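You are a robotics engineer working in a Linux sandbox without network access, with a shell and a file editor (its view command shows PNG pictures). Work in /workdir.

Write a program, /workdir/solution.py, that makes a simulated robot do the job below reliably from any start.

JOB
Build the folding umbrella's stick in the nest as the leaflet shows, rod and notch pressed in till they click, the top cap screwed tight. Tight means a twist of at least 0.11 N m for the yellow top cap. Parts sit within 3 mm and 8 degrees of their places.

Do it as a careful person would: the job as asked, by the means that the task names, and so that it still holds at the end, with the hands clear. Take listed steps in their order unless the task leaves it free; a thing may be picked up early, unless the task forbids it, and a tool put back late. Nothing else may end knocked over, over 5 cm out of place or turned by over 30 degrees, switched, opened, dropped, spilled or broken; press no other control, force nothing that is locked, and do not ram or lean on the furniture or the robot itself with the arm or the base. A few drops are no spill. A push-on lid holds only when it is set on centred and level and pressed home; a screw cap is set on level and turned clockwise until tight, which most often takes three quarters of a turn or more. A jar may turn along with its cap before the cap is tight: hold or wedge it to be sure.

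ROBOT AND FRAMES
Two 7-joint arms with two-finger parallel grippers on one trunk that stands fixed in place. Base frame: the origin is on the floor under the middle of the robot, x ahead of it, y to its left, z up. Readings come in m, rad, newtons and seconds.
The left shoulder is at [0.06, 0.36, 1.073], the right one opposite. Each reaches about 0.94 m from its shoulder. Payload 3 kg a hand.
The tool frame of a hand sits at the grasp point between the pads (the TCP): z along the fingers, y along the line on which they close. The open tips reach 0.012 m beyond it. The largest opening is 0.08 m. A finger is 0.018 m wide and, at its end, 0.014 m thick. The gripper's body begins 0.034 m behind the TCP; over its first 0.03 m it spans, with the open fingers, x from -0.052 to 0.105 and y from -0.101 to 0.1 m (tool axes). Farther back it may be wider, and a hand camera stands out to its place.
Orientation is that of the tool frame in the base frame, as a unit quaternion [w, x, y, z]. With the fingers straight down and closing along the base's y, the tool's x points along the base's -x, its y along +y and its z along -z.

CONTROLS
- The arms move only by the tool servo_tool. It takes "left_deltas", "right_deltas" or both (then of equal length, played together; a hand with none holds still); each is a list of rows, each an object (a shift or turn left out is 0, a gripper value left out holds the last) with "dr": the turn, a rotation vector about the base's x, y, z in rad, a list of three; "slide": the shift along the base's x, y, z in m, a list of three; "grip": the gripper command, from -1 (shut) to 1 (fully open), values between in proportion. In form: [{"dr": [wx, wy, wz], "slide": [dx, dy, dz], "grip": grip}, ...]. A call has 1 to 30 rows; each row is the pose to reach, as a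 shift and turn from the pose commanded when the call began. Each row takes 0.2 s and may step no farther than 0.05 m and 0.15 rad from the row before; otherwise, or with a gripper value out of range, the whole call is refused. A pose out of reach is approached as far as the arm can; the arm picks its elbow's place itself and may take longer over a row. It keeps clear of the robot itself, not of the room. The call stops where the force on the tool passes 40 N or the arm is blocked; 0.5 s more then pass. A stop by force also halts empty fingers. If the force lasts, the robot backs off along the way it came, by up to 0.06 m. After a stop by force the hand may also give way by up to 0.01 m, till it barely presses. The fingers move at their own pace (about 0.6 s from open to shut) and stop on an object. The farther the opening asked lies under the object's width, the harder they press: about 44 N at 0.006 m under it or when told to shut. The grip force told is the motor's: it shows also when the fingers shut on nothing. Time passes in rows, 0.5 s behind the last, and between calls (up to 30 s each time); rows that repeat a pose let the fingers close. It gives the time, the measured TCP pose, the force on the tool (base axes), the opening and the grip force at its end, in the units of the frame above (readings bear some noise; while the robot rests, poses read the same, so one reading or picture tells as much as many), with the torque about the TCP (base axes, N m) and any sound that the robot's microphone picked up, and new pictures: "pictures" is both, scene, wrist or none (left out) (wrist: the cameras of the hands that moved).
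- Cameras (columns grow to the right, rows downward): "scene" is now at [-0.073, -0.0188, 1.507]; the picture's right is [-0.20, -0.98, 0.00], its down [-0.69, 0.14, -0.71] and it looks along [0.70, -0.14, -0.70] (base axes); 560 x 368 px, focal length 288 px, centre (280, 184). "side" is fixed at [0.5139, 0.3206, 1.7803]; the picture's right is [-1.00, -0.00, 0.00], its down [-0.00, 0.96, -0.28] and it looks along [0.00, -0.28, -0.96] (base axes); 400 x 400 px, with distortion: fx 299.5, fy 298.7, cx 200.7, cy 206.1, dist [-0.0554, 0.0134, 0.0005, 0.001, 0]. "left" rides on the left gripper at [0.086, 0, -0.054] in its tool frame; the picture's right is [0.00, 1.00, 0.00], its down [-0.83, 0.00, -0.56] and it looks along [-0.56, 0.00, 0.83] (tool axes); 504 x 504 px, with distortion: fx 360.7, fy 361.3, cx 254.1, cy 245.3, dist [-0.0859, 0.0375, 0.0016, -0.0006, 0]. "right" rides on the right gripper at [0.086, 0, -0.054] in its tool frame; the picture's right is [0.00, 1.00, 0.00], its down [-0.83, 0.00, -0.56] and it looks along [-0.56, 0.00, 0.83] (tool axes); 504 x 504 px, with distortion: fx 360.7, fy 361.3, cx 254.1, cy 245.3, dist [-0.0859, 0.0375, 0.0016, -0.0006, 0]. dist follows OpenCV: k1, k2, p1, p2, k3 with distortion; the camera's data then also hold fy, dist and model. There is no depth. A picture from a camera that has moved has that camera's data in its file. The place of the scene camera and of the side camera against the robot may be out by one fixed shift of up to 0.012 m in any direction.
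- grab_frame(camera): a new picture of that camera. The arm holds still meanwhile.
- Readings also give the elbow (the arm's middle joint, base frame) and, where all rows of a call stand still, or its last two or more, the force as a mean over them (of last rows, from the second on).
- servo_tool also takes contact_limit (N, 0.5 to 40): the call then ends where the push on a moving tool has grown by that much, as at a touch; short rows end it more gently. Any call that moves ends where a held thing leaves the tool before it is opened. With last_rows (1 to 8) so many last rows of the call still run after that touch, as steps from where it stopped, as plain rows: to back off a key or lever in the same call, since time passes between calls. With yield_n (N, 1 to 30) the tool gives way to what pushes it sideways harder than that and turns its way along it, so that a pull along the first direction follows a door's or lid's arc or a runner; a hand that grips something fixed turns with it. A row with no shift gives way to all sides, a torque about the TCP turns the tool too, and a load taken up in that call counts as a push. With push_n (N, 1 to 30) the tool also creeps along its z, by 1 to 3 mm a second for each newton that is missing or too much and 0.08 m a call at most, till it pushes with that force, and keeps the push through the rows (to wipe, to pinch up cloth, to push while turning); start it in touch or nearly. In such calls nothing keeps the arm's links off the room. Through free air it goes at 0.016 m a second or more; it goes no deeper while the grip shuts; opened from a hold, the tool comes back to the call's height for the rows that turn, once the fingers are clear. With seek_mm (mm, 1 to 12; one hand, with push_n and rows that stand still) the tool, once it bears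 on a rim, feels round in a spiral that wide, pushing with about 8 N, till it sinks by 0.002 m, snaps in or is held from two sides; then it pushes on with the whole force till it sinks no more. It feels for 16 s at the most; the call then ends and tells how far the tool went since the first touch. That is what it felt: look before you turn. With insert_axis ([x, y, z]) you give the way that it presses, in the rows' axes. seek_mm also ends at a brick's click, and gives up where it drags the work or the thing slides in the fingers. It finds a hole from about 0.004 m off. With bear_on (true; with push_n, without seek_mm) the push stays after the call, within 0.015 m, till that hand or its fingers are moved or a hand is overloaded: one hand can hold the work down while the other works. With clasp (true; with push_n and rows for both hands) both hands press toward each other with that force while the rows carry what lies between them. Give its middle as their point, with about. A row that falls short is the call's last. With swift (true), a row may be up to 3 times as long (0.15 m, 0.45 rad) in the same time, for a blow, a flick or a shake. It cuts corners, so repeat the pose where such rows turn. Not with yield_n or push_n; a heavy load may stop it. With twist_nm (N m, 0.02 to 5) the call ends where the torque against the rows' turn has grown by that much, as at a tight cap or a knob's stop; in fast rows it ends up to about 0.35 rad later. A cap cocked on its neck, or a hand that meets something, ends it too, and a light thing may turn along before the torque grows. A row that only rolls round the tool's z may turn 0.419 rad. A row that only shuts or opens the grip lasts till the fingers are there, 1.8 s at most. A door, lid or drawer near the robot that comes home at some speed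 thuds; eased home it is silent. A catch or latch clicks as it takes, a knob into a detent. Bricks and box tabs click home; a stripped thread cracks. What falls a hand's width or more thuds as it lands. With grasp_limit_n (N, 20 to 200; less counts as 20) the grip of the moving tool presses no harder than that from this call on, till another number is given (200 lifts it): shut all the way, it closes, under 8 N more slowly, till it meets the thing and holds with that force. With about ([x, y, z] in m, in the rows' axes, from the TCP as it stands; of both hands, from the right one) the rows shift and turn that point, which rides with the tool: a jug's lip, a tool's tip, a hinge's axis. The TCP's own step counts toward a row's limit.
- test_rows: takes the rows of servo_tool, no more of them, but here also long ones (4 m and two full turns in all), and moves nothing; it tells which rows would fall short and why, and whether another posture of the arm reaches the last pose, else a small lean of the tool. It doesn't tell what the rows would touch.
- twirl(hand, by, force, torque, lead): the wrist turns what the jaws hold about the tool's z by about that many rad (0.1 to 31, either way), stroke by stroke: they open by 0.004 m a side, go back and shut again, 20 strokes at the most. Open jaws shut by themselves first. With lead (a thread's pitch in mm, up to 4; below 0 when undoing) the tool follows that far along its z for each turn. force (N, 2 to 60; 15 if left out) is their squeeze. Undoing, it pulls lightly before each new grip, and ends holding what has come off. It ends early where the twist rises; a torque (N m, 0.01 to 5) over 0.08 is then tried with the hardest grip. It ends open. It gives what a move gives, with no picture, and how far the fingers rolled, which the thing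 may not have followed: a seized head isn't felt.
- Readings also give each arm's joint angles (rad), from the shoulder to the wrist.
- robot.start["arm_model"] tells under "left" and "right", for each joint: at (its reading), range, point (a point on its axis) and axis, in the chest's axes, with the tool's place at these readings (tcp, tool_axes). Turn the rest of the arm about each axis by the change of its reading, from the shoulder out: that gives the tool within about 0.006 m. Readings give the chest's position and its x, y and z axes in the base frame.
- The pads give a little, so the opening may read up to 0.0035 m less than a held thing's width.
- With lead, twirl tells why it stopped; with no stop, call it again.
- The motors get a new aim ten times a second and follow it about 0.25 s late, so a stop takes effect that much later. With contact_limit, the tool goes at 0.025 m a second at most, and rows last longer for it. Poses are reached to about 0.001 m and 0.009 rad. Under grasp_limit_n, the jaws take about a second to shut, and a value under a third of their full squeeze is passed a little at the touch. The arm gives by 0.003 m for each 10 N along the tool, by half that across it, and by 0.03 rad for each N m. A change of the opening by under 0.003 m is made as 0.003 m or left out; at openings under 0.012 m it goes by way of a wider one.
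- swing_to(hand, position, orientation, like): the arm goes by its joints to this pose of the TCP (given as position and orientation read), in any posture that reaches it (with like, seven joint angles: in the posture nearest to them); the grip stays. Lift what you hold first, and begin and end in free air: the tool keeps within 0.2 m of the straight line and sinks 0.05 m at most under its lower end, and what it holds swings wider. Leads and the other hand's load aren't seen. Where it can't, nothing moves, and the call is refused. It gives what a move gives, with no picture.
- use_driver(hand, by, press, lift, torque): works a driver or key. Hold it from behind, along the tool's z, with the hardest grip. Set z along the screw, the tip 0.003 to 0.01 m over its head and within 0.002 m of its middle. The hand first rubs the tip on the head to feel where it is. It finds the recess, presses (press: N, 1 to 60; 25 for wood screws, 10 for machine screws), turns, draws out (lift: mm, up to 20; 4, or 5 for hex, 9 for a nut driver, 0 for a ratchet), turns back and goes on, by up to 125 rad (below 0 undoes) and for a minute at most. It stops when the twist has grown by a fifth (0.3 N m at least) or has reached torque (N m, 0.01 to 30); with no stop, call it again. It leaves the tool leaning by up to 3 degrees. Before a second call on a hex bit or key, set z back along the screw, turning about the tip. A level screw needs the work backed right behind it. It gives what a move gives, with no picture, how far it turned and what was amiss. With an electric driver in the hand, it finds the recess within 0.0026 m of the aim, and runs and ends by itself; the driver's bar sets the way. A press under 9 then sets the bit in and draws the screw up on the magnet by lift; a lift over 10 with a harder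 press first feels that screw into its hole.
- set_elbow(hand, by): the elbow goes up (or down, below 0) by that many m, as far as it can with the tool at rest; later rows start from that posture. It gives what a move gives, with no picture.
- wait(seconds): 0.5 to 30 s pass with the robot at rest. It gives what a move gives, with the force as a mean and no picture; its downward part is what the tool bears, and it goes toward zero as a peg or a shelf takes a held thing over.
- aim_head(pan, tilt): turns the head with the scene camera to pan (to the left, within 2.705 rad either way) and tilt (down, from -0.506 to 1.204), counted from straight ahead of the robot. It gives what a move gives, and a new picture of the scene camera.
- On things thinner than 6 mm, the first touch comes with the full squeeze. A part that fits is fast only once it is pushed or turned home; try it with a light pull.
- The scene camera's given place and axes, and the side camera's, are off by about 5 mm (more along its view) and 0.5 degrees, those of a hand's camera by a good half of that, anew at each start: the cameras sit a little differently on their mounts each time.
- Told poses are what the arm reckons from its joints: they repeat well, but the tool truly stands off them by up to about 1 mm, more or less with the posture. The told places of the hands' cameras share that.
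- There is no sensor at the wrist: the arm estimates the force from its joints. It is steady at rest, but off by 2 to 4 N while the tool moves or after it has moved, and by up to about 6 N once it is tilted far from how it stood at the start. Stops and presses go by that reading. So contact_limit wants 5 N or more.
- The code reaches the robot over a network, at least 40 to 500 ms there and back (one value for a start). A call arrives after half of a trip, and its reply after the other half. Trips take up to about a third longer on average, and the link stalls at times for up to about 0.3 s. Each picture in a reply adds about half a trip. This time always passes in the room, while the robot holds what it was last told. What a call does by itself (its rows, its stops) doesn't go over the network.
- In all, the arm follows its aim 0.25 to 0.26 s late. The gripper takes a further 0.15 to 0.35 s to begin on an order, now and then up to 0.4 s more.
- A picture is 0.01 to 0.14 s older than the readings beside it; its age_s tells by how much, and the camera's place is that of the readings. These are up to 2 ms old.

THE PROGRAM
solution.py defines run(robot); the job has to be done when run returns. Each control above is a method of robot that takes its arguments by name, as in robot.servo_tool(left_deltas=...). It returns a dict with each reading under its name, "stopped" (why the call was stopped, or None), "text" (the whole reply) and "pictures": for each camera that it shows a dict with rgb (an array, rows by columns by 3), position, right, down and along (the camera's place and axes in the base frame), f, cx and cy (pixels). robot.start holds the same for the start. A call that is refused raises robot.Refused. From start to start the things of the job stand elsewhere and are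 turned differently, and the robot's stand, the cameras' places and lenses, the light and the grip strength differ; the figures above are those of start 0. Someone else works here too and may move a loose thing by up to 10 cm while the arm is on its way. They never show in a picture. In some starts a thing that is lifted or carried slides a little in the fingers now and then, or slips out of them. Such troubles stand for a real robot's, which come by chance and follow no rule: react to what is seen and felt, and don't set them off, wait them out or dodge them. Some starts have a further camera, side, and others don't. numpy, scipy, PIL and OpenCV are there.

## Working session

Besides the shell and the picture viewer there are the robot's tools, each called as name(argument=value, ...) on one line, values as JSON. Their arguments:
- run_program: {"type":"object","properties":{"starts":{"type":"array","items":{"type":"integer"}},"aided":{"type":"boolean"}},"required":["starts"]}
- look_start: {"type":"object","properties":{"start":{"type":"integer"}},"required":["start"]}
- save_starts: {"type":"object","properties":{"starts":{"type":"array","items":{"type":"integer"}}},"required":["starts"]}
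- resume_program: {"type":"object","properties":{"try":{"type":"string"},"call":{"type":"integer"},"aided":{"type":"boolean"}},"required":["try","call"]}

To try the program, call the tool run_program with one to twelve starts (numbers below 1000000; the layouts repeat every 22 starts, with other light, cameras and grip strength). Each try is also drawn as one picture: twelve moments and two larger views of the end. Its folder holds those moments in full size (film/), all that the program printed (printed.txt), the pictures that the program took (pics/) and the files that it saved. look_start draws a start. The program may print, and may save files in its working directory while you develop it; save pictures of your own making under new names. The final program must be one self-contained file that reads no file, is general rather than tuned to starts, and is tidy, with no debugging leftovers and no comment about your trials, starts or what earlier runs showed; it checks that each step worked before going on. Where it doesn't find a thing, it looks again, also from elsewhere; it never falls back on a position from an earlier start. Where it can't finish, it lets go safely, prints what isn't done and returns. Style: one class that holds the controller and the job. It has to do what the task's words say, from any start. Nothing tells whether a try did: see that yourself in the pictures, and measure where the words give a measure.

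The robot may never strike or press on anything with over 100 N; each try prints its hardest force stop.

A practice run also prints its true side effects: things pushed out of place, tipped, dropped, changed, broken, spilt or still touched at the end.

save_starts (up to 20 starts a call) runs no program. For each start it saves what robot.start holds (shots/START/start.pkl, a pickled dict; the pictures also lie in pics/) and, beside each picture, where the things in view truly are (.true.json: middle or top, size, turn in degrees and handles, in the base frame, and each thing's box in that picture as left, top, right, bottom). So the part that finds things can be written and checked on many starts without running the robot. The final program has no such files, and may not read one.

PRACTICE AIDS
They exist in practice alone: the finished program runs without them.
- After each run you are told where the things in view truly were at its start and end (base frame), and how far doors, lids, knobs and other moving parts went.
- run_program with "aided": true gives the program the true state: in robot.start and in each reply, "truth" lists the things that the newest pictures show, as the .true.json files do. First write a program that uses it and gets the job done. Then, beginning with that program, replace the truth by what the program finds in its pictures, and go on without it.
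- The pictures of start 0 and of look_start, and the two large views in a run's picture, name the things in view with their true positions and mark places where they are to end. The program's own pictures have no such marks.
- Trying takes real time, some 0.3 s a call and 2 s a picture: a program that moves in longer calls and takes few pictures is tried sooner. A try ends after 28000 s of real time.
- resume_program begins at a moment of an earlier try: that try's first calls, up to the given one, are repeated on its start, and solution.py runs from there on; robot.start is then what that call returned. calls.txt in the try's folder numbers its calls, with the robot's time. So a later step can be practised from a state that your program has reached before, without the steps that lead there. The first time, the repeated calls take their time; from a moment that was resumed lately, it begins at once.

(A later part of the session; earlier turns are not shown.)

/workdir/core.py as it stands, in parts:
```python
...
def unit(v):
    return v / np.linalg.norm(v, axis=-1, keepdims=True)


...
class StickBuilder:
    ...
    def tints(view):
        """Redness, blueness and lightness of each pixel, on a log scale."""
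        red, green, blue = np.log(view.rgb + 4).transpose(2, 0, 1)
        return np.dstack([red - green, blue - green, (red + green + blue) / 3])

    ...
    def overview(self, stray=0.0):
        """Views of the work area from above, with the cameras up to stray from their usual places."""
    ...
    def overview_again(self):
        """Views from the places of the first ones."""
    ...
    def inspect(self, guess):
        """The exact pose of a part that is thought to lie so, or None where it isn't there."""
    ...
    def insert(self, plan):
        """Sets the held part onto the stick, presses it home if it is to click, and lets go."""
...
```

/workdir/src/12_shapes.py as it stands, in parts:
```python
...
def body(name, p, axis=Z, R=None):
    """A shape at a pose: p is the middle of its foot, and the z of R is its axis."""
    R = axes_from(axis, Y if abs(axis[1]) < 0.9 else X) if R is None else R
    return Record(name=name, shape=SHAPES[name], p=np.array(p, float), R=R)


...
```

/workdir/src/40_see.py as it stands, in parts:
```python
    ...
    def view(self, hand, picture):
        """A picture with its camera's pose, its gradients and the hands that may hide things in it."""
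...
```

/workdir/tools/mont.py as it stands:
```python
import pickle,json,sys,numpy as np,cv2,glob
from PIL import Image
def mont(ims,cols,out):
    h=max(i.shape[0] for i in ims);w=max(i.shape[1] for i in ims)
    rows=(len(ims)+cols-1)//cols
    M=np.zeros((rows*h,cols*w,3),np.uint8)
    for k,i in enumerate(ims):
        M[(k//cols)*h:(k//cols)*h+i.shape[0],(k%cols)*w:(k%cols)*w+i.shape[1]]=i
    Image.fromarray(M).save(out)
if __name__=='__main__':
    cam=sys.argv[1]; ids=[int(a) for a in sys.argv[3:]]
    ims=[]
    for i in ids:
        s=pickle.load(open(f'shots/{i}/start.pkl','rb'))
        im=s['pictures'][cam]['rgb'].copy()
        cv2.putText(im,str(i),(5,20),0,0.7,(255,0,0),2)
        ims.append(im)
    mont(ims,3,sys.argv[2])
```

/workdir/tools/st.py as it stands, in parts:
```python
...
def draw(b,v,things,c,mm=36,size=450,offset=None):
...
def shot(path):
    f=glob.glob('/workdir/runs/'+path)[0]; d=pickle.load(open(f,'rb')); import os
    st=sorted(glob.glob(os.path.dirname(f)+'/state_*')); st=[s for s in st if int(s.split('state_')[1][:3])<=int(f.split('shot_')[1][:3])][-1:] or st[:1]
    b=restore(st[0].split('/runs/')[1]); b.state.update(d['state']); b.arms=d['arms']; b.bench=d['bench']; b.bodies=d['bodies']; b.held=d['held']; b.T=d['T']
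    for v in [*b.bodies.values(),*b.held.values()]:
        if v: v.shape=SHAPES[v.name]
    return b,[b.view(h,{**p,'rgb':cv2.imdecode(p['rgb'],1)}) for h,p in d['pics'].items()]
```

```bash
cd /workdir && cat src/80_job.py; cat tools/dev.py tools/st.py tools/ed.py tools/lg.sh tools/mk.sh tools/fits.py; ls runs | tail -8
```

```text
    # ---------------------------------------------------------------- handling parts

    def check_hold(self, hand):
        name = self.held[hand].name
        if not -4 * MM < self.opening(hand) - PARTS[name].width < 2.5 * MM:
            raise Trouble(f"the {name} is not in the {hand} hand")

    def in_hand(self, hand):
        """Where the held part is."""
        return carried(self.held[hand], *self.pose(hand))

    def others(self, name):
        return [thing for key, thing in self.bodies.items() if key != name and len(thing.shape.bands)]

    def reach_for(self, name, stance):
        """Takes a last look at a part and brings the open fingers round it. Gives the TCP's place."""
        hand, thing = stance.hand, self.bodies[name]
        self.set_fingers(hand, stance.opening)
        self.travel(hand, stance.before)
        seen = self.fit(thing, self.photograph(hand), freedom(np.diag([1.5, 1.5, 0.2]) * MM), 0.0, self.others(name))
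        if seen.support < 0.22:
            raise Trouble(f"the {name} is no longer where it was")
        self.bodies[name], place = seen, stance.p + seen.p - thing.p
        self.glide(hand, place + 0.6 * stance.way_out, stance.R)
        tips_low = (place + FINGER_TIP * stance.R[:, 2])[2] < cover_of(seen)[:, 2].min() + 2.5 * MM < self.bench + 0.004
        self.glide(hand, place - 2 * MM * tips_low * Z, stance.R, contact_limit=6 if tips_low else 8)
        if np.linalg.norm(self.pose(hand)[0] - place) > 3 * MM:
            self.shift(hand, stance.way_out)
            raise Trouble(f"the fingers met something on their way to the {name}")
        return place

    def pick(self, name, plan):
        """Grips the part and lifts it."""
        hand = plan.hand
        self.park(OTHER[hand])
        self.reach_for(name, plan.pick)
        self.set_fingers(hand, 0.0)
        held = seen_from(self.bodies[name], *self.pose(hand))
        self.held[hand] = body(name, held.p * [1, 0, 1], R=axes_from(held.R[:, 2] * [1, 0, 1], Y))
        self.check_hold(hand)
        self.shift(hand, APPROACH * Z, step=0.01)
        self.check_hold(hand)
        del self.bodies[name]

    def let_go(self, hand, rise):
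        """Opens the fingers and draws them off upward."""
        name = self.held[hand].name
        self.bodies[name], self.held[hand] = self.in_hand(hand), None
        self.set_fingers(hand, PARTS[name].width + SPARE_OPENING)
        self.shift(hand, rise * Z, step=0.012)

    def put_down(self, plan):
        """Sets the held part on the bench."""
        hand = plan.hand
        self.travel(hand, plan.put.before)
        self.check_hold(hand)
        self.glide(hand, plan.put.p + 0.01 * Z, plan.put.R)
        self.glide(hand, plan.put.p - 0.5 * MM * Z, contact_limit=6)
        self.let_go(hand, APPROACH)

    def watch(self, hand, target, postures):
        """Points this hand's camera at the target across the other's view. Tells whether it could."""
        holder = OTHER[hand]
        p, R = self.pose(holder)
        azimuth, elevation, distance = grid(np.arange(24) * np.pi / 12, np.radians([8, 20, 35]), [0.16, 0.21, 0.27])
        ways = bearing(azimuth, elevation)
        eyes = target + ways * distance[:, None]
        across = np.abs(unit(ways * [1, 1, 0]) @ unit((p + R @ self.arms[holder].eye - target) * [1, 1, 0] + 1e-9))
        fixed = np.vstack([self.clutter, cover_of(self.bodies["leaflet"]), self.arm_as_obstacle(holder)])
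        price = 8 * distance + 3 * across ** 2 + elevation + 4 * self.sight_price(eyes, target, fixed)
        self.set_fingers(hand, WIDE_OPEN)
        return self.aim_camera(hand, eyes, target, price, 0.015, [self.arm_as_obstacle(holder, q) for q in postures])

    def views_of_stick(self, cameras, newcomer):
        """New views, shifted so that they show what is built so far where it is known to stand."""
        views, nest = self.photograph(*cameras), self.bodies["nest"]
        stick = self.fit(body(len(self.done), nest.p, R=nest.R), views,
                         freedom(np.diag([0.5, 0.5, 0.1]) * MM, [0.006 * X, 0.006 * Y]), 1.5, [newcomer], 0.005)
        for view, offset in zip(views, stick.offsets):
            view.offset = offset
        return views

    def measure(self, hand, cameras):
        """Measures the held part and the one that it goes onto, in the same pictures."""
        views = self.views_of_stick(cameras, self.in_hand(hand))
        self.check_hold(hand)
        held, (p, R) = self.in_hand(hand), self.pose(hand)
        onto = PARTS[held.name].onto
        base = self.fit(self.bodies[onto], views, freedom(np.diag([0.8, 0.8, 0.01]) * MM, [0.008 * X, 0.008 * Y]),
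                        0.0, [held, *self.others(onto)], 0.005)
        slides = freedom((R * [2 * MM, 0.3 * MM, 3 * MM]).T, [0.005 * np.cross(R[:, 1], held.R[:, 2])])
        pivot = np.hstack([np.cross(0.06 * R[:, 1], on_axis(held, 0.5) - p), 0.06 * R[:, 1]])
        firm, slid = (self.fit(held, views, share * np.vstack([slides, pivot]), 0.5, [base, *self.others(onto)], 0.02)
                      for share in (0.3, 1.0))
        held = slid if slid.support > 1.12 * firm.support else firm
        if min(base.support, held.support) < 0.15:
            raise Trouble(f"the {held.name} and the {onto} can't be made out")
        self.bodies[onto], self.held[hand] = base, seen_from(held, p, R)

    def bring_foot(self, hand, foot, upright=False, **options):
        """Moves the held part's foot to a point, and sets the part upright if asked."""
        held, (p, R) = self.in_hand(hand), self.pose(hand)
        spin = turn(np.cross(held.R[:, 2], Z) * upright)
        return self.glide(hand, foot + spin @ (p - held.p), spin @ R, **options)

    def line_up(self, hand, cameras):
        """Brings the held part upright and over the middle of the stick."""
        name = self.held[hand].name
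        for _ in range(4):
            self.measure(hand, cameras)
            held = self.in_hand(hand)
            off = held.p - self.mouth(name) - HOVER * Z
            if np.hypot(*off[:2]) < 1.5 * MM and abs(off[2]) < 4 * MM and angle_between(held.R[:, 2], Z) < 0.015:
                break
            self.bring_foot(hand, self.mouth(name) + HOVER * Z, True)
        for height in (7 * MM, 2.5 * MM):
            self.bring_foot(hand, self.mouth(name) + height * Z)

    def lower(self, hand):
        """Lowers the held part to its place. Tells whether it got there, and whether it clicked."""
        name = self.held[hand].name
        step = PARTS[name]
        level = self.bodies["nest"].p[2] + step.let_go
        beyond = 1.5 * MM * (step.let_go == step.seat)
        reply = self.shift(hand, (level - beyond - self.in_hand(hand).p[2]) * Z, step=0.005, contact_limit=8)
        self.check_hold(hand)
        return self.in_hand(hand).p[2] - level < 2.5 * MM, "snap" in reply["text"]

    def press(self, hand):
        """Pushes the held part down till it clicks, and eases off again. Tells whether it clicked."""
        idle, depth, clicked = self.force(hand)[2], 0.0, False
        while not clicked and depth < 0.03 and self.force(hand)[2] - idle < 27:
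            reply = self.shift(hand, -4 * MM * Z, step=0.002)
            depth, clicked = depth + 4 * MM, "snap" in reply["text"]
            if reply["stopped"]:
                return clicked
        self.shift(hand, min(depth, (self.force(hand)[2] - idle) / 1600) * Z, step=0.004)
        return clicked

    def insert(self, plan):
        """Sets the held part onto the stick, presses it home if it is to click, and lets go."""
        hand, name = plan.hand, plan.held.name
        self.travel(hand, plan.put.before)
        self.check_hold(hand)
        self.bring_foot(hand, self.mouth(name) + HOVER * Z, contact_limit=6)
        watched = self.watch(OTHER[hand], self.mouth(name) + HOVER / 2 * Z, [plan.put.there])
        cameras = list(OTHER) if watched else [hand]
        for _ in range(5):
            self.line_up(hand, cameras)
            arrived, clicked = self.lower(hand)
            if arrived and (clicked or not PARTS[name].clicks or self.press(hand)):
                break
            self.shift(hand, (self.mouth(name)[2] + HOVER - self.in_hand(hand).p[2]) * Z, step=0.01)
        else:
            raise Trouble(f"the {name} does not go into its place")
        self.let_go(hand, 0.04)
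        self.confirm(name, cameras)

    def confirm(self, name, cameras):
        """Checks in new pictures that the part sits in its place."""
        height = self.bodies["nest"].p[2] + PARTS[name].seat
        seated = body(name, self.mouth(name) * [1, 1, 0] + height * Z)
        seen = self.fit(seated, self.views_of_stick(cameras, seated),
                        freedom(np.diag([1, 1, 1.5]) * MM, [0.01 * X, 0.01 * Y]), 0.5, self.others(name), 0.01)
        if seen.support < 0.2 or abs(seen.p[2] - height) > 3.5 * MM:
            raise Trouble(f"the {name} does not sit in its place")
        self.bodies[name] = body(name, seen.p * [1, 1, 0] + height * Z)

    def add(self, name):
        """Fetches a part and puts it on the stick, beginning anew where something goes wrong."""
        moves = 0
        for attempt in range(8):
            try:
                if attempt or name not in ON_BOARD:
                    self.locate(name)
                plan = self.choose_plan(name, moves)
                self.pick(name, plan)
                if plan.to_stick:
                    return self.insert(plan)
                self.put_down(plan)
                moves += 1
            except Trouble as trouble:
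                print(f"Trying again: {trouble}.")
                self.recover()
        raise Trouble(f"the {name} could not be put on")

    def recover(self):
        for hand, thing in self.held.items():
            if thing and self.opening(hand) > PARTS[thing.name].width - 4 * MM:
                raise Trouble("no recovery")
            if thing:
                self.held[hand] = None
                self.shift(hand, 0.03 * Z)

    def screw_cap(self):
        """Screws the cap tight while the other hand keeps the notch from turning."""
        plan = self.screw_plan()
        turner, holder = plan.turner, plan.holder
        self.park(turner.hand)
        self.reach_for("notch", holder)
        self.set_fingers(holder.hand, 0.0)
        if self.opening(holder.hand) < 0.015:
            raise Trouble("the notch is not held")
        place, turned, tight = self.reach_for("cap", turner), 0.0, 0
        while tight < 2 and turned < 45:
            reply = self.call("twirl", hand=turner.hand, by=turner.stroke, force=15, torque=TIGHT, lead=PITCH / MM)
            turned += reply["fingers rolled"]
            tight = tight + 1 if "torque asked for" in reply["text"] else 0
            self.glide(turner.hand, place - min(turned * PITCH / (2 * np.pi), 4 * MM) * Z, turner.R)
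        self.shift(turner.hand, turner.way_out)
        self.set_fingers(holder.hand, holder.opening)
        self.shift(holder.hand, holder.way_out)
        for hand in (turner.hand, holder.hand):
            self.park(hand)

    def build(self):
        self.learn_bench()
        for name in PARTS:
            self.add(name)
            self.done.append(name)
        self.screw_cap()


import pickle, time, traceback
_LOG = open('log.txt', 'w')
np.set_printoptions(suppress=True, linewidth=220, precision=2)
_NAMES = {'handle': 'yellow handle', 'runner': 'blue runner', 'notch': 'grey notch', 'cap': 'yellow top cap', 'rod': 'thin inner rod', 'silver tube': 'silver tube', 'black tube': 'black tube', 'rosette': 'white rosette', 'nest': 'handle nest', 'board': 'stick parts board', 'leaflet': 'stick leaflet'}
def log(*a):
    print(*[np.round(x, 2) if isinstance(x, (np.ndarray, float)) else x for x in a], file=_LOG, flush=True)

class Dev(StickBuilder):
    ncall = 0; depth = 0; nshot = 0; T = {}; stack = []; t0 = time.time()
    def say(self, *a): log(f"{self.ncall:3d} {self.state['time_s']:5.0f} " + '  ' * len(self.stack), *a)
    def call(self, control, **k):
        self.ncall += 1
        r = super().call(control, **k)
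        for t in r.get('truth') or []: self.T[t['name']] = t
        heard = [l for l in r['text'].split('\n') if 'heard' in l]
        if r['stopped'] or heard or control == 'twirl' or k.get('contact_limit'):
            h = k.get('hand') or ('left' if 'left_deltas' in k else 'right')
            self.say('.', control, h, r['stopped'], heard, self.pose(h)[0] * 1000, 'F', self.force(h), 'open', self.opening(h) * 1000)
            if control == 'twirl': self.say('   ', [l for l in r['text'].split('\n') if 'roll' in l or 'strok' in l or 'twist' in l], 'q7', self.joints(h)[6], 'T', r[h + '_ft_torque'][2], r[OTHER[h] + '_ft_torque'][2], [(n[:3], self.T[_NAMES[n]]['centre'][2], self.T[_NAMES[n]].get('yaw')) for n in ('cap', 'notch') if _NAMES[n] in self.T])
        return r
    def truth(self, thing):
        t = self.T.get(_NAMES.get(thing.name))
        return '' if not t or thing.name not in PARTS else f"err {(on_axis(thing, .5) - t['centre']) * 1000} true tilt {t['tilt']}"
    def tell(self, t): return f"{t.name} {t.p * 1000} tilt {np.degrees(angle_between(t.R[:, 2], Z)):.1f} s {getattr(t, 'support', 0):.2f} lead {getattr(t, 'lead', 0):.2f} {self.truth(t)}"
    def fit(self, thing, views, ways, slack=0.0, others=(), zoom=0.0):
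        r = super().fit(thing, views, ways, slack, others, zoom)
        if self.stack and self.stack[-1] not in ('learn_bench', 'inspect', 'locate', 'candidates', 'recognise'):
            self.say('fit', self.tell(r), 'moved', (r.p - thing.p) * 1000, 'off', np.ravel(r.offsets))
            self.dump(r, views, others)
        return r
    def dump(self, r, views, others):
        ims = []
        for v, off in zip(views, r.offsets):
            v = Record(**vars(v)); v.offset = off
            c = on_axis(r, .5); u = self.project(v, c); mm = max(30, r.shape.height * 620)
            s = 150 / (mm / 1000 / max((c - v.p) @ v.R[:, 2], .02) * v.focal[0])
            M = np.array([[s, 0, 150 - s * u[0]], [0, s, 150 - s * u[1]]])
            im = cv2.warpAffine((255 * (v.rgb / 255) ** .8).astype(np.uint8), M, (300, 300), flags=cv2.INTER_CUBIC)
            for x in self.outline(v, r, others)[1] @ M[:, :2].T + M[:, 2]: cv2.circle(im, (int(x[0] * 16), int(x[1] * 16)), 10, (255, 0, 0), -1, cv2.LINE_AA, 4)
            cv2.putText(im, f"{self.ncall} {self.stack[-1][:7]} {r.name} {v.hand[0]} {r.support:.2f}", (3, 14), 0, .45, (0, 255, 0), 1)
            ims.append(im)
        self.nshot += 1
        cv2.imwrite(f"fit_{self.ncall:03d}_{self.nshot:03d}.jpg", np.hstack(ims)[:, :, ::-1])
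    def photograph(self, *hands):
        views = super().photograph(*hands)
        strip = lambda v: v and Record(**{a: b for a, b in vars(v).items() if a != 'shape'})
        pics = {h: {**self.state['pictures'][h], 'rgb': cv2.imencode('.jpg', np.asarray(self.state['pictures'][h]['rgb']), [1, 97])[1]} for h in hands if h in self.state['pictures']}
        pickle.dump(dict(pics=pics, state={k: v for k, v in self.state.items() if k not in ('pictures', 'arm_model')}, bodies={k: strip(v) for k, v in self.bodies.items()}, held={k: strip(v) for k, v in self.held.items()}, T=self.T, arms=self.arms, bench=self.bench),
                    open(f"shot_{self.ncall:03d}_{self.stack[-1]}.pkl", 'wb'))
        return views
    def save(self, tag):
        d = {k: v for k, v in vars(self).items() if k != 'robot'}
        d['first_views'] = [Record(**{**vars(v), 'slopes': None, 'masks': {}, 'rgb': v.rgb.astype(np.float16)}) for v in self.first_views] if tag == 'handle' else []
        d['state'] = {k: v for k, v in self.state.items() if k != 'pictures'}
        d['bodies'] = {k: Record(**{a: b for a, b in vars(v).items() if a != 'shape'}) for k, v in self.bodies.items()}
        d['held'] = {k: v and Record(**{a: b for a, b in vars(v).items() if a != 'shape'}) for k, v in self.held.items()}
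        pickle.dump(d, open(f'state_{self.ncall:03d}_{tag}.pkl', 'wb'))

def _wrap(name):
    f = getattr(StickBuilder, name)
    def g(self, *a, **k):
        words = [x for x in a if isinstance(x, str)]
        if name in ('add', 'screw_cap'): self.say('=====', name, *words, f'real {time.time() - self.t0:.0f}s'); self.save((words or ['screw'])[0].split()[0])
        elif name not in ('measure', 'choose_plan', 'lower', 'press', 'watch', 'inspect', 'candidates', 'recognise', 'locate'): self.say(name, *words)
        self.stack.append(name); t0 = time.time()
        try: r = f(self, *a, **k)
        except Trouble as e:
            if not getattr(e, 'told', 0): self.say('TROUBLE', e); e.told = 1
            raise
        finally: self.stack.pop()
        if name == 'inspect': self.say('inspect', r and self.tell(r))
        if name == 'candidates': self.say('candidates', *[self.tell(t) for t in r])
        if name == 'choose_plan': self.say('plan', r.hand, 'stick' if r.to_stick else 'STAGE', f"cost {r.cost:.2f} ({r.pick.cost:.2f},{r.put.cost:.2f}) lean {np.degrees(np.arctan2(r.held.R[0, 2], -r.held.R[2, 2])):.0f} foot", r.held.p * 1000, 'to', r.put.p * 1000, f"tilt {np.degrees(angle_between((r.put.R @ r.held.R)[:, 2], Z)):.0f} {time.time() - t0:.0f}s")
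        if name in ('lower', 'press', 'watch'): self.say(name, r, *([self.in_hand(a[0]).p * 1000, 'F', self.force(a[0]), self.truth(self.in_hand(a[0]))] if name != 'watch' else [self.pose(a[0])[0] * 1000]))
        return r
    setattr(Dev, name, g)
for _n in 'learn_bench candidates recognise inspect locate choose_plan pick put_down insert watch measure line_up lower press confirm add recover screw_cap reach_for let_go overview overview_again'.split():
    if hasattr(StickBuilder, _n): _wrap(_n)

DROP = []
def _insert(self, plan, f=Dev.insert):
    name = plan.held.name
    if name in DROP:
        DROP.remove(name); p = self.pose(plan.hand)[0]
        self.shift(plan.hand, (self.mouth(name) - p) * [.4, .4, 0] + .03 * Z); self.set_fingers(plan.hand, .03 + PARTS[name].width); self.set_fingers(plan.hand, 0); self.say('DROPPED', name); self.check_hold(plan.hand)
    return f(self, plan)
Dev.insert = _insert
def run(robot):
    b = Dev(robot)
    for t in robot.start.get('truth') or []: b.T[t['name']] = t
    import cProfile, pstats; pr = cProfile.Profile(); pr.enable()
    try: b.build()
    except Trouble as e: print('FAILED', e); log('FAILED', e)
    except Exception: log(traceback.format_exc()); print(traceback.format_exc()[-600:])
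    pr.disable(); pstats.Stats(pr, stream=open('prof.txt', 'w')).sort_stats('cumtime').print_stats(60)
    b.save('end'); log('end', b.done, f'real {time.time() - b.t0:.0f}s')
import sys,pickle,glob,time; sys.path.insert(0,'/workdir'); sys.path.insert(0,'/workdir/tools')
from core import *
np.set_printoptions(suppress=True,linewidth=200,precision=3)
def restore(path):
    d=pickle.load(open(glob.glob('/workdir/runs/'+path)[0],'rb')); b=StickBuilder.__new__(StickBuilder); vars(b).update(d)
    for k,v in b.bodies.items(): v.shape=SHAPES[k]
    for a in b.arms.values(): a.trail=getattr(a,'trail',[])
    return b

import json
from PIL import Image
def views_from(b,run,num,openings):
    pics={}
    for h in OTHER:
        f=glob.glob(f'/workdir/runs/{run}*/pics/{num:03d}_{h}.json')
        if not f: continue
        d={k:(np.array(v) if isinstance(v,list) else v) for k,v in json.load(open(f[0])).items()}; d['rgb']=np.array(Image.open(f[0][:-4]+'png').convert('RGB')); pics[h]=d
        R=axes_from(d['along'],d['down'])@b.arms[h].eye_axes.T; x,y,z,w=Rotation.from_matrix(R).as_quat()
        b.state.update({h+'_position':d['position']-R@b.arms[h].eye,h+'_orientation':[w,x,y,z],h+'_opening':openings[h]})
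    return [b.view(h,d) for h,d in pics.items()]
def draw(b,v,things,c,mm=36,size=450,offset=None):
    v=Record(**vars(v))
    if offset is not None: v.offset=offset
    u=b.project(v,np.array(c)); s=size/2/(mm/1000/((c-v.p)@v.R[:,2])*v.focal[0])
    M=np.array([[s,0,size/2-s*u[0]],[0,s,size/2-s*u[1]]])
    im=cv2.warpAffine((255*(v.rgb/255)**.7).astype(np.uint8),M,(size,size),flags=cv2.INTER_CUBIC)
    for t in things:
        _,px,_,_=b.outline(v,t,[o for o in things if o is not t])
        for x in px@M[:,:2].T+M[:,2]: cv2.circle(im,(int(x[0]*16),int(x[1]*16)),14,(255,0,0),-1,cv2.LINE_AA,4)
    return im
from mont import mont
def shot(path):
    f=glob.glob('/workdir/runs/'+path)[0]; d=pickle.load(open(f,'rb')); import os
    st=sorted(glob.glob(os.path.dirname(f)+'/state_*')); st=[s for s in st if int(s.split('state_')[1][:3])<=int(f.split('shot_')[1][:3])][-1:] or st[:1]
    b=restore(st[0].split('/runs/')[1]); b.state.update(d['state']); b.arms=d['arms']; b.bench=d['bench']; b.bodies=d['bodies']; b.held=d['held']; b.T=d['T']
    for v in [*b.bodies.values(),*b.held.values()]:
        if v: v.shape=SHAPES[v.name]
    return b,[b.view(h,{**p,'rgb':cv2.imdecode(p['rgb'],1)}) for h,p in d['pics'].items()]
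def sub(f,*pairs):
    f='/workdir/'+f; s=open(f).read()
    for a,b in zip(pairs[::2],pairs[1::2]):
        assert a in s,(f,a)
        s=s.replace(a,b)
    open(f,'w').write(s)
def cut(f,start,end,new):
    f='/workdir/'+f; s=open(f).read(); a=s.index(start); b=s.index(end,a) if end else len(s)
    open(f,'w').write(s[:a]+new+s[b:])
# usage: lg.sh RUN [from-pattern] ; compact log
f=$(ls -d /workdir/runs/$1* | head -1)/log.txt
sed -n "/${2:-.}/,\$p" $f | sed 's/ lead 0.00//; s/true tilt//; s/servo_tool //; s/None \[\] //; s/np\.//g; s/   */ /g; s/\[ /[/g; s/ \]/]/g' | cut -c1-${3:-170}
cd /workdir && cat src/00_head.py src/10_helpers.py src/12_shapes.py src/1[5-9]*.py src/[2-8]*.py > core.py && cat core.py "$@" > solution.py
import sys,glob,cv2,numpy as np
sys.path.insert(0,'/workdir/tools'); from mont import mont
run=glob.glob(f'/workdir/runs/{sys.argv[1]}*')[0]; lo=int(sys.argv[2]) if len(sys.argv)>2 else 0; hi=int(sys.argv[3]) if len(sys.argv)>3 else 999
ims=[]
for f in sorted(glob.glob(run+'/fit_*.jpg')):
    if lo<=int(f.split('fit_')[1][:3])<=hi:
        im=cv2.imread(f)[:,:,::-1]; ims+=[im[:,k:k+300] for k in range(0,im.shape[1],300)]
print(len(ims)); mont(ims[:24],6 if len(ims)>8 else 4,'/workdir/v/a.png')
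019_start8
020_start0
020_start10
020_start11
020_start8
021_start0
022_start13
022_start16
```

```bash
cd /workdir && sh tools/lg.sh 022_start16 '=====' 170 | head -120; ls runs/022_start16 | head -80; nproc
```

```text
 18 34 ===== add handle real 30s
 26 63 inspect handle [757.26 -61.81 719.43] tilt 0.0 s 0.72 lead 0.20 err [0.24 0.2 -0.57] 0
 26 63 plan right stick cost 1.80 (1.47,0.32) lean 0 foot [0. 0. 33.5] to [671.52 129.98 770.92] tilt 0 3s
 26 63 pick handle
 26 63 reach_for handle
 29 73 fit handle [757.42 -60.07 719.42] tilt 0.0 s 0.11 err [-14.59 27.94 -0.58] 0 moved [0.16 1.75 -0.02] off [0. 0.]
 29 73 TROUBLE the handle is no longer where it was
 29 73 recover
 39 93 inspect handle [772.31 -88.88 719.46] tilt 0.1 s 0.73 lead 0.21 err [0.28 -0.84 -0.54] 0
 39 93 plan right stick cost 0.53 (0.20,0.32) lean 0 foot [0. 0. 33.5] to [671.52 129.98 770.92] tilt 0 0s
 39 93 pick handle
 39 93 reach_for handle
 42 100 fit handle [771.6 -88.22 719.67] tilt 0.1 s 0.61 err [-0.42 -0.18 -0.33] 0 moved [-0.7 0.66 0.22] off [0. 0.]
 44 104 . right [771.7 -88. 753.7] F [0.9 0.4 2.1] open 41.9
 46 107 insert
 50 117 . right [671.1 129.5 800.3] F [1.3 -0.1 1.9] open 31.7
 53 130 . swing_to left stopped (right hand): the held thing left the tool; the commanded pose is now the measured one [] [465.3 361.9 888.3] F [-3.8 -4. -0.9] open 80.0
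 53 130 TROUBLE the left arm was stopped: stopped (right hand): the held thing left the tool; the commanded pose is now the measured one
 53 130 recover
 54 132 overview_again
 75 174 candidates handle [671.48 130.13 738.57] tilt 1.1 s 0.73 lead 0.20 err [1.21 -0.22 0.57] 0
 86 197 inspect handle [669.84 129.26 738.66] tilt 0.2 s 0.74 lead 0.20 err [-0.07 -0.75 0.66] 0
 86 197 plan left stick cost 0.29 (0.14,0.14) lean 0 foot [0. 0. 33.5] to [671.52 129.98 770.92] tilt 0 1s
 86 197 pick handle
 86 197 reach_for handle
 91 210 fit handle [670.17 129.43 738.76] tilt 0.2 s 0.65 err [0.26 -0.58 0.76] 0 moved [0.32 0.17 0.1] off [0. 0.]
 93 214 . left [670.5 128.8 772.2] F [-0.2 0.9 0.7] open 41.9
 95 218 insert
 97 222 . left [671.3 129.8 798.6] F [0.8 2.4 -0.2] open 31.4
101 232 watch True [513.9 63.4 816.2]
101 232 line_up left
102 233 fit 0 [670.91 129.95 737.4] tilt 0.4 s 0.54 moved [-0.61 -0.03 -0.02] off [-1.67 -0.55 0.86 -1.83]
102 233 fit nest [670.87 129.96 737.42] tilt 0.5 s 0.54 moved [-0.64 -0.02 0.] off [-1.67 -0.55 0.86 -1.83]
102 233 fit handle [671.59 129.9 765.35] tilt 0.2 s 0.63 err [0.53 -0.03 1.35] 0 moved [0.54 -0.35 0.1] off [-0.49 -0.3 1.09 -2.15]
102 233 fit handle [671.93 130. 765.25] tilt 0.3 s 0.64 err [0.84 0.06 1.25] 0 moved [0.88 -0.25 -0.] off [-1.33 -0.37 1.14 -2.02]
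105 238 . left stopped in row 5 (left hand): the force on the tool changed by as much as was asked; the commanded pose now lies on the row's line, as far along as the too
105 238 lower (True_, False) [671.19 129.6 738.95] F [0. 1.4 1.] err [0.13 -0.33 0.95] 0
105 238 let_go left
107 242 confirm handle
108 243 fit 0 [670.53 129.96 737.4] tilt 0.6 s 0.54 moved [-0.34 0. -0.02] off [-1.02 -0.26 0.72 -1.85]
108 243 fit handle [670.54 130. 738.88] tilt 0.4 s 0.66 err [-0.3 -0.03 0.88] 0 moved [-0.22 -0.01 1.46] off [-0.95 -0.29 0.66 -1.89]
108 243 ===== add rod real 159s
108 243 plan left stick cost 0.30 (0.17,0.13) lean 0 foot [0. 0. 95.5] to [670.54 130. 856.92] tilt 0 0s
108 243 pick rod
111 251 reach_for rod
115 257 fit rod [686.89 7.86 731.44] tilt 0.0 s 0.44 err [0.89 -0.14 -0.56] 0 moved [-0.33 0.37 0.02] off [0. 0.]
117 261 . left [686.2 7.5 826.8] F [-0.2 0.8 0.7] open 17.4
121 268 . left None ['heard: thud'] [679.7 56.2 906.5] F [0.5 1.4 -0.9] open 37.4
122 270 DROPPED rod
122 270 recover
123 272 overview_again
140 303 candidates rod [658.65 135.36 719.54] tilt 1.9 s 0.14 lead 1.00 err [-20.82 76.41 -0.49] 0
158 344 inspect None
158 344 overview
173 376 candidates rod [830.64 400.26 722.92] tilt 89.2 s 0.51 lead 1.00 err [216.23 273.26 -0.23] 90 rod [851.44 -88.55 722.29] tilt 86.3 s 0.35 lead 1.00 err [195.94 -1
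188 414 inspect rod [829.04 273.24 718.81] tilt 88.8 s 0.46 lead 1.00 err [215.56 266.22 -3.98] 90
188 414 TROUBLE no hand can get at the rod
188 414 recover
202 453 inspect rod [828.55 274.01 717.7] tilt 89.1 s 0.41 lead 1.00 err [214.89 267. -5.41] 90
202 453 TROUBLE no hand can get at the rod
202 453 recover
216 491 inspect rod [828.6 272.52 717.59] tilt 89.2 s 0.40 lead 1.00 err [215.01 265.51 -5.57] 90
216 491 TROUBLE no hand can get at the rod
216 491 recover
229 528 inspect rod [828.62 269.23 718.21] tilt 89.5 s 0.40 lead 1.00 err [215.02 262.23 -5.24] 90
229 528 TROUBLE no hand can get at the rod
229 528 recover
242 564 inspect rod [828.7 269.38 717.83] tilt 89.4 s 0.40 lead 1.00 err [215.12 262.38 -5.5] 90
242 564 TROUBLE no hand can get at the rod
242 564 recover
255 601 inspect rod [828.6 274.57 717.56] tilt 89.2 s 0.41 lead 1.00 err [214.97 267.56 -5.55] 90
255 601 TROUBLE no hand can get at the rod
255 601 recover
269 638 inspect rod [828.7 274.31 717.41] tilt 89.2 s 0.40 lead 1.00 err [215.09 267.3 -5.71] 90
269 638 TROUBLE no hand can get at the rod
269 638 recover
269 638 TROUBLE the rod could not be put on
FAILED the rod could not be put on
end ['handle'] real 394s
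calls.txt
film
film.png
fit_029_001.jpg
fit_042_002.jpg
fit_091_003.jpg
fit_102_004.jpg
fit_102_005.jpg
fit_102_006.jpg
fit_102_007.jpg
fit_108_008.jpg
fit_108_009.jpg
fit_115_010.jpg
log.txt
pics
printed.txt
prof.txt
shot_006_overview.pkl
shot_008_overview.pkl
shot_013_overview.pkl
shot_016_overview.pkl
shot_018_overview.pkl
shot_021_inspect.pkl
shot_026_inspect.pkl
shot_029_reach_for.pkl
shot_034_inspect.pkl
shot_039_inspect.pkl
shot_042_reach_for.pkl
shot_061_overview_again.pkl
shot_064_overview_again.pkl
shot_069_overview_again.pkl
shot_072_overview_again.pkl
shot_075_overview_again.pkl
shot_081_inspect.pkl
shot_086_inspect.pkl
shot_091_reach_for.pkl
shot_102_measure.pkl
shot_108_confirm.pkl
shot_115_reach_for.pkl
shot_126_overview_again.pkl
shot_129_overview_again.pkl
shot_134_overview_again.pkl
shot_137_overview_again.pkl
shot_140_overview_again.pkl
shot_146_inspect.pkl
shot_149_inspect.pkl
shot_154_inspect.pkl
shot_158_inspect.pkl
shot_161_overview.pkl
shot_163_overview.pkl
shot_169_overview.pkl
shot_171_overview.pkl
shot_173_overview.pkl
shot_180_inspect.pkl
shot_184_inspect.pkl
shot_188_inspect.pkl
shot_193_inspect.pkl
shot_198_inspect.pkl
shot_202_inspect.pkl
shot_207_inspect.pkl
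shot_212_inspect.pkl
shot_216_inspect.pkl
shot_220_inspect.pkl
shot_225_inspect.pkl
shot_229_inspect.pkl
shot_233_inspect.pkl
shot_238_inspect.pkl
shot_242_inspect.pkl
shot_246_inspect.pkl
shot_251_inspect.pkl
shot_255_inspect.pkl
shot_260_inspect.pkl
shot_265_inspect.pkl
shot_269_inspect.pkl
solution.py
state_018_handle.pkl
state_108_rod.pkl
state_269_end.pkl
2
```

```bash
cd /workdir && sh tools/lg.sh 022_start13 '===== add rod' 220 | head -50; cat > /tmp/a.py <<'E'
import sys; sys.path.insert(0,'/workdir/tools')
from st import *
ims=[]
for f in sorted(glob.glob('/workdir/runs/022_start16/shot_1*overview_again*')):
    b,vs=shot(f.split('/runs/')[1]); ims.append(vs[0].rgb.astype(np.uint8))
for f in sorted(glob.glob('/workdir/runs/022_start16/shot_0[01]*overview*'))[:1]:
    b,vs=shot(f.split('/runs/')[1]); ims.append(vs[0].rgb.astype(np.uint8))
mont(ims,3,'/workdir/v/a.png')
E
python3 /tmp/a.py
```

```text
 52 113 ===== add rod real 88s
 52 113 plan left stick cost 0.28 (0.14,0.13) lean 0 foot [0. 0. 95.5] to [670.95 229.25 858.64] tilt 0 0s
 52 113 pick rod
 56 124 reach_for rod
 60 130 fit rod [678.9 90.3 733.12] tilt 0.0 s 0.51 err [-1.1 0.3 1.12] 0 moved [-1.61 0.66 -0.02] off [0. 0.]
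 62 134 . left [678.6 90.7 829.3] F [-1.4 0.2 -0.9] open 17.5
 67 142 DROPPED rod
 67 142 recover
 68 143 overview_again
 86 171 candidates rod [660.32 242.47 721.79] tilt 11.1 s 0.16 lead 1.00 err [-16.82 84.87 0.65] 0
107 212 inspect None
107 212 overview
122 239 candidates rod [808.84 -117.33 723.99] tilt 88.0 s 0.33 lead 1.00 err [206.06 -227.6 2.08] 90
139 274 inspect None
139 274 overview
157 308 candidates rod [833.67 -4.76 724.02] tilt 88.8 s 0.32 lead 1.00 err [173.16 -216.06 1.27] 90
173 340 inspect None
173 340 TROUBLE the rod was not found
173 340 recover
173 340 overview_again
195 376 candidates rod [676.58 166.36 715.39] tilt 83.6 s 0.58 lead 1.00 err [-2.04 -2.72 -1.96] 90
208 401 inspect rod [678.57 164.08 719.7] tilt 89.1 s 0.50 lead 1.00 err [-0.32 -0.38 -3.31] 90
208 401 TROUBLE no hand can get at the rod
208 401 recover
219 425 inspect rod [677.9 165.32 716.43] tilt 88.3 s 0.51 lead 1.00 err [-0.99 0.52 -5.77] 90
219 425 TROUBLE no hand can get at the rod
219 425 recover
228 446 inspect rod [676. 165.67 716.46] tilt 88.4 s 0.46 lead 1.00 err [-2.88 1.02 -5.85] 90
228 446 TROUBLE no hand can get at the rod
228 446 recover
237 469 inspect rod [676.41 165.49 716.56] tilt 88.4 s 0.48 lead 1.00 err [-2.48 0.75 -5.74] 90
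237 469 TROUBLE no hand can get at the rod
237 469 recover
246 492 inspect rod [678.3 165.43 717.67] tilt 88.4 s 0.47 lead 1.00 err [-0.59 0.64 -4.62] 90
246 492 TROUBLE no hand can get at the rod
246 492 recover
256 516 inspect rod [678.68 165.96 718.49] tilt 88.7 s 0.52 lead 1.00 err [-0.23 0.92 -4.18] 90
256 516 TROUBLE no hand can get at the rod
256 516 recover
256 516 TROUBLE the rod could not be put on
FAILED the rod could not be put on
end ['handle'] real 343s
```

View /workdir/v/a.png

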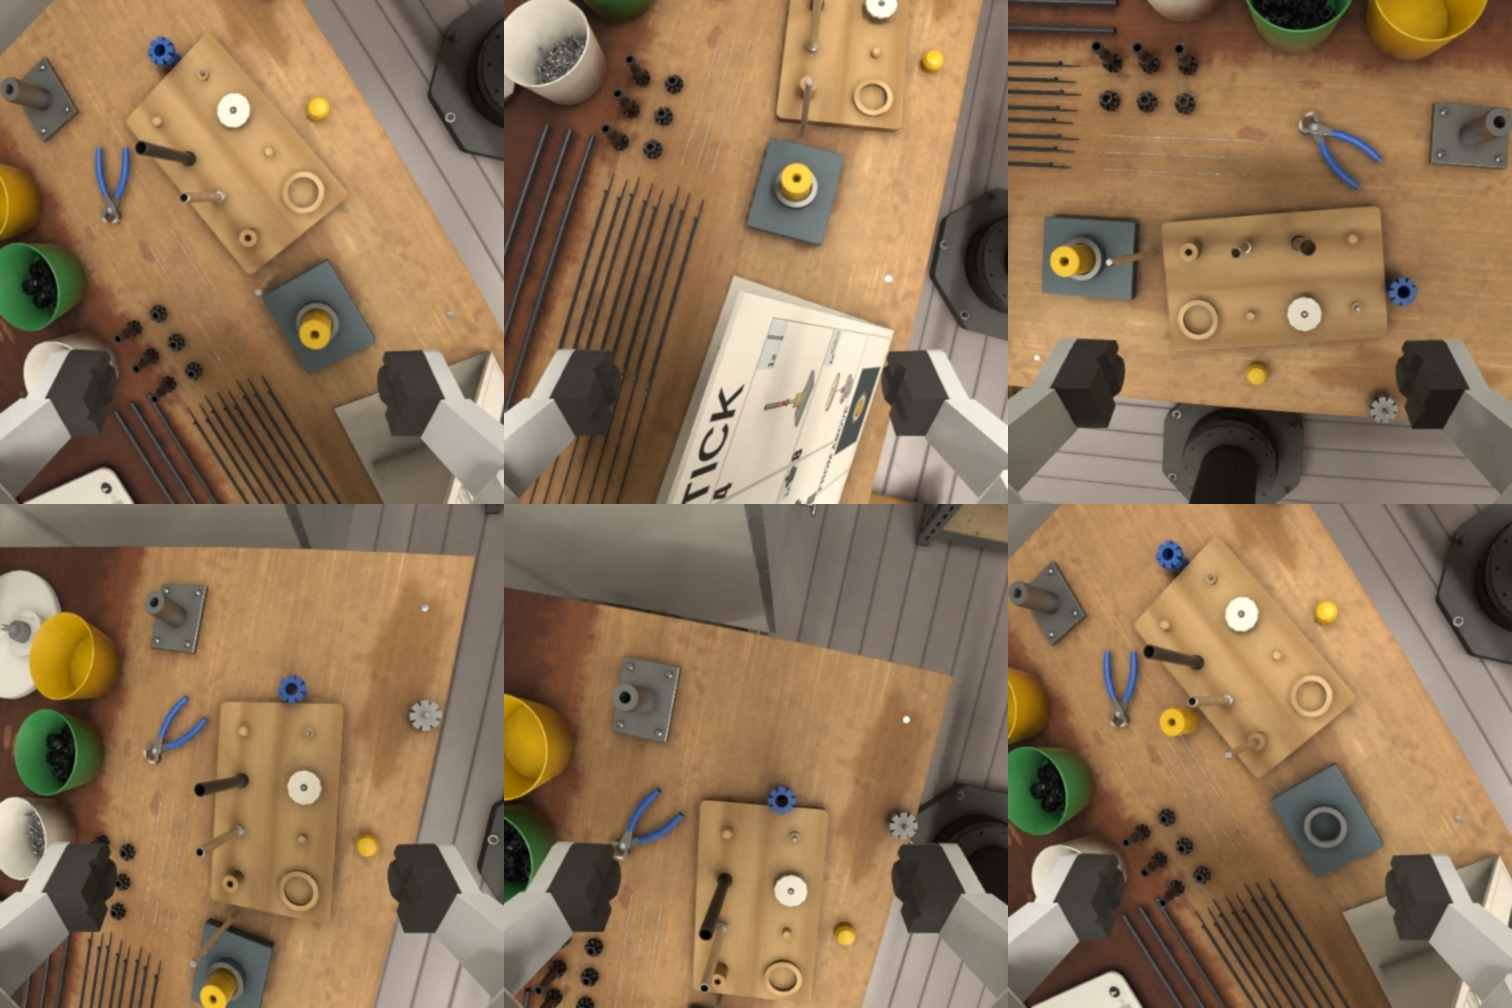

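```bash
cd /workdir && cat > /tmp/a.py <<'E'
import sys; sys.path.insert(0,'/workdir/tools')
from st import *
def views(run,pat):
    out=[]
    for f in sorted(glob.glob(f'/workdir/runs/{run}/{pat}')):
        b,vs=shot(f.split('/runs/')[1]); out+=vs
    return b,out
def diff(b,first,view):
    before,now=b.tints(first),b.tints(view)
    g=lambda a: cv2.GaussianBlur(a,(0,0),1.0)
    before,now=g(before),g(now)
    sh,_=cv2.phaseCorrelate(before[:,:,2],now[:,:,2]); 
    now-=np.median(now-before,(0,1))
    near=np.ones((3,3))
    beyond=np.maximum(now-cv2.dilate(before,near),cv2.erode(before,near)-now)
    print(np.round(sh,2),np.std((now-before)[200:300,200:300],(0,1)), (first.p-view.p)*1000)
    return (np.clip(beyond/[.05,.06,.2],0,1)*255).astype(np.uint8)
ims=[]
b,f=views('022_start16','shot_0[01]*overview.pkl'); b,v=views('022_start16','shot_1[234]*overview_again.pkl')
ims+=[diff(b,x,y) for x,y in zip(f,v)][:3]
b,f=views('022_start13','shot_0[01]*overview.pkl'); b,v=views('022_start13','shot_1*overview_again.pkl')
ims+=[diff(b,x,y) for x,y in zip(f,v)][:3]
mont(ims,3,'/workdir/v/a.png')
E
python3 /tmp/a.py
```

```text
[-0.11  0.15] [0.021 0.033 0.076] [ 5.313 -1.695 -3.869]
[-0.02  0.58] [0.014 0.025 0.038] [ 4.483  1.415 -5.019]
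[-0.13  0.65] [0.012 0.06  0.095] [2.532 1.816 0.257]
[0.81 0.53] [0.019 0.088 0.108] [ 2.197 -2.525 -0.147]
[-0.7   0.24] [0.016 0.023 0.043] [ 2.689 -2.316  1.724]
[-0.29  1.06] [0.022 0.037 0.102] [-1.053 -2.885  0.988]
[0.23 0.28] [0.089 0.308 0.245] [-0.127 -2.493  2.062]
[0.09 0.99] [0.044 0.057 0.076] [-0.929  1.767 -2.257]
[ 0.02 -0.68] [0.076 0.102 0.107] [ 0.833  0.876 -2.262]
[-0.27  0.29] [0.008 0.011 0.058] [ 0.311  0.748 -0.866]
```

View /workdir/v/a.png

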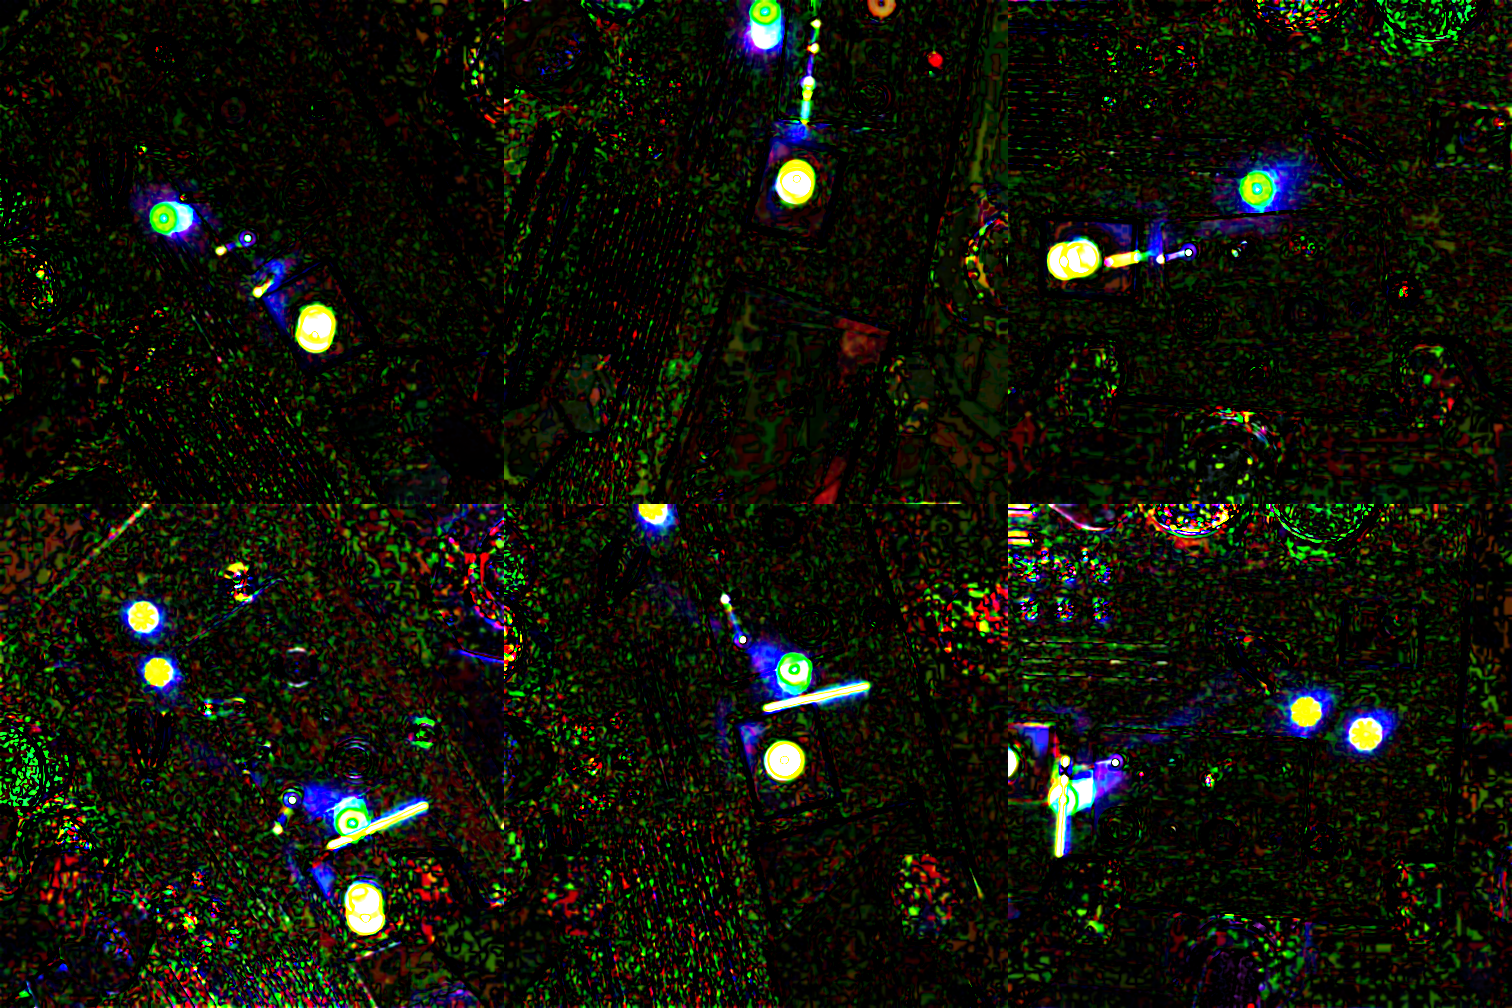

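```bash
cd /workdir && cat >> tools/st.py <<'E'

def views(run,pat,lo=0,hi=999):
    out=[]
    for f in sorted(glob.glob(f'/workdir/runs/{run}/{pat}')):
        if lo<=int(f.split('shot_')[1][:3])<=hi:
            b,vs=shot(f.split('/runs/')[1]); out+=vs
    return b,out
E
cat > /tmp/a.py <<'E'
import sys; sys.path.insert(0,'/workdir/tools')
from st import *
b,v=views('022_start13','shot_*inspect.pkl',196,219)
t=b.T['thin inner rod']; print(t, b.bench)
rod=b.bodies['rod']; print(rod.p,rod.R[:,2])
c=np.array(t['centre']); ax=unit(rod.R[:,2]*[1,1,0]); tr=body('rod',c-ax*.06,ax)
ims=[draw(b,x,[tr],c,mm=75,size=500) for x in v[:6]]
for x in v: print(np.round(unit(x.p-c),2))
mont(ims,3,'/workdir/v/a.png')
E
python3 /tmp/a.py
```

```text
{'name': 'thin inner rod', 'centre': [0.619, 0.168, 0.724], 'size': [0.007, 0.007, 0.12], 'yaw': -93.0, 'tilt': 90, 'foot_top_z': [0.719, 0.728]} 0.7211441746073975
[0.679 0.164 0.72 ] [-0.998  0.059  0.017]
[-0.61 -0.01  0.79]
[ 0.51 -0.33  0.79]
[-0.31  0.51  0.8 ]
[-0.61  0.    0.79]
[ 0.53 -0.32  0.79]
[-0.31  0.52  0.79]
```

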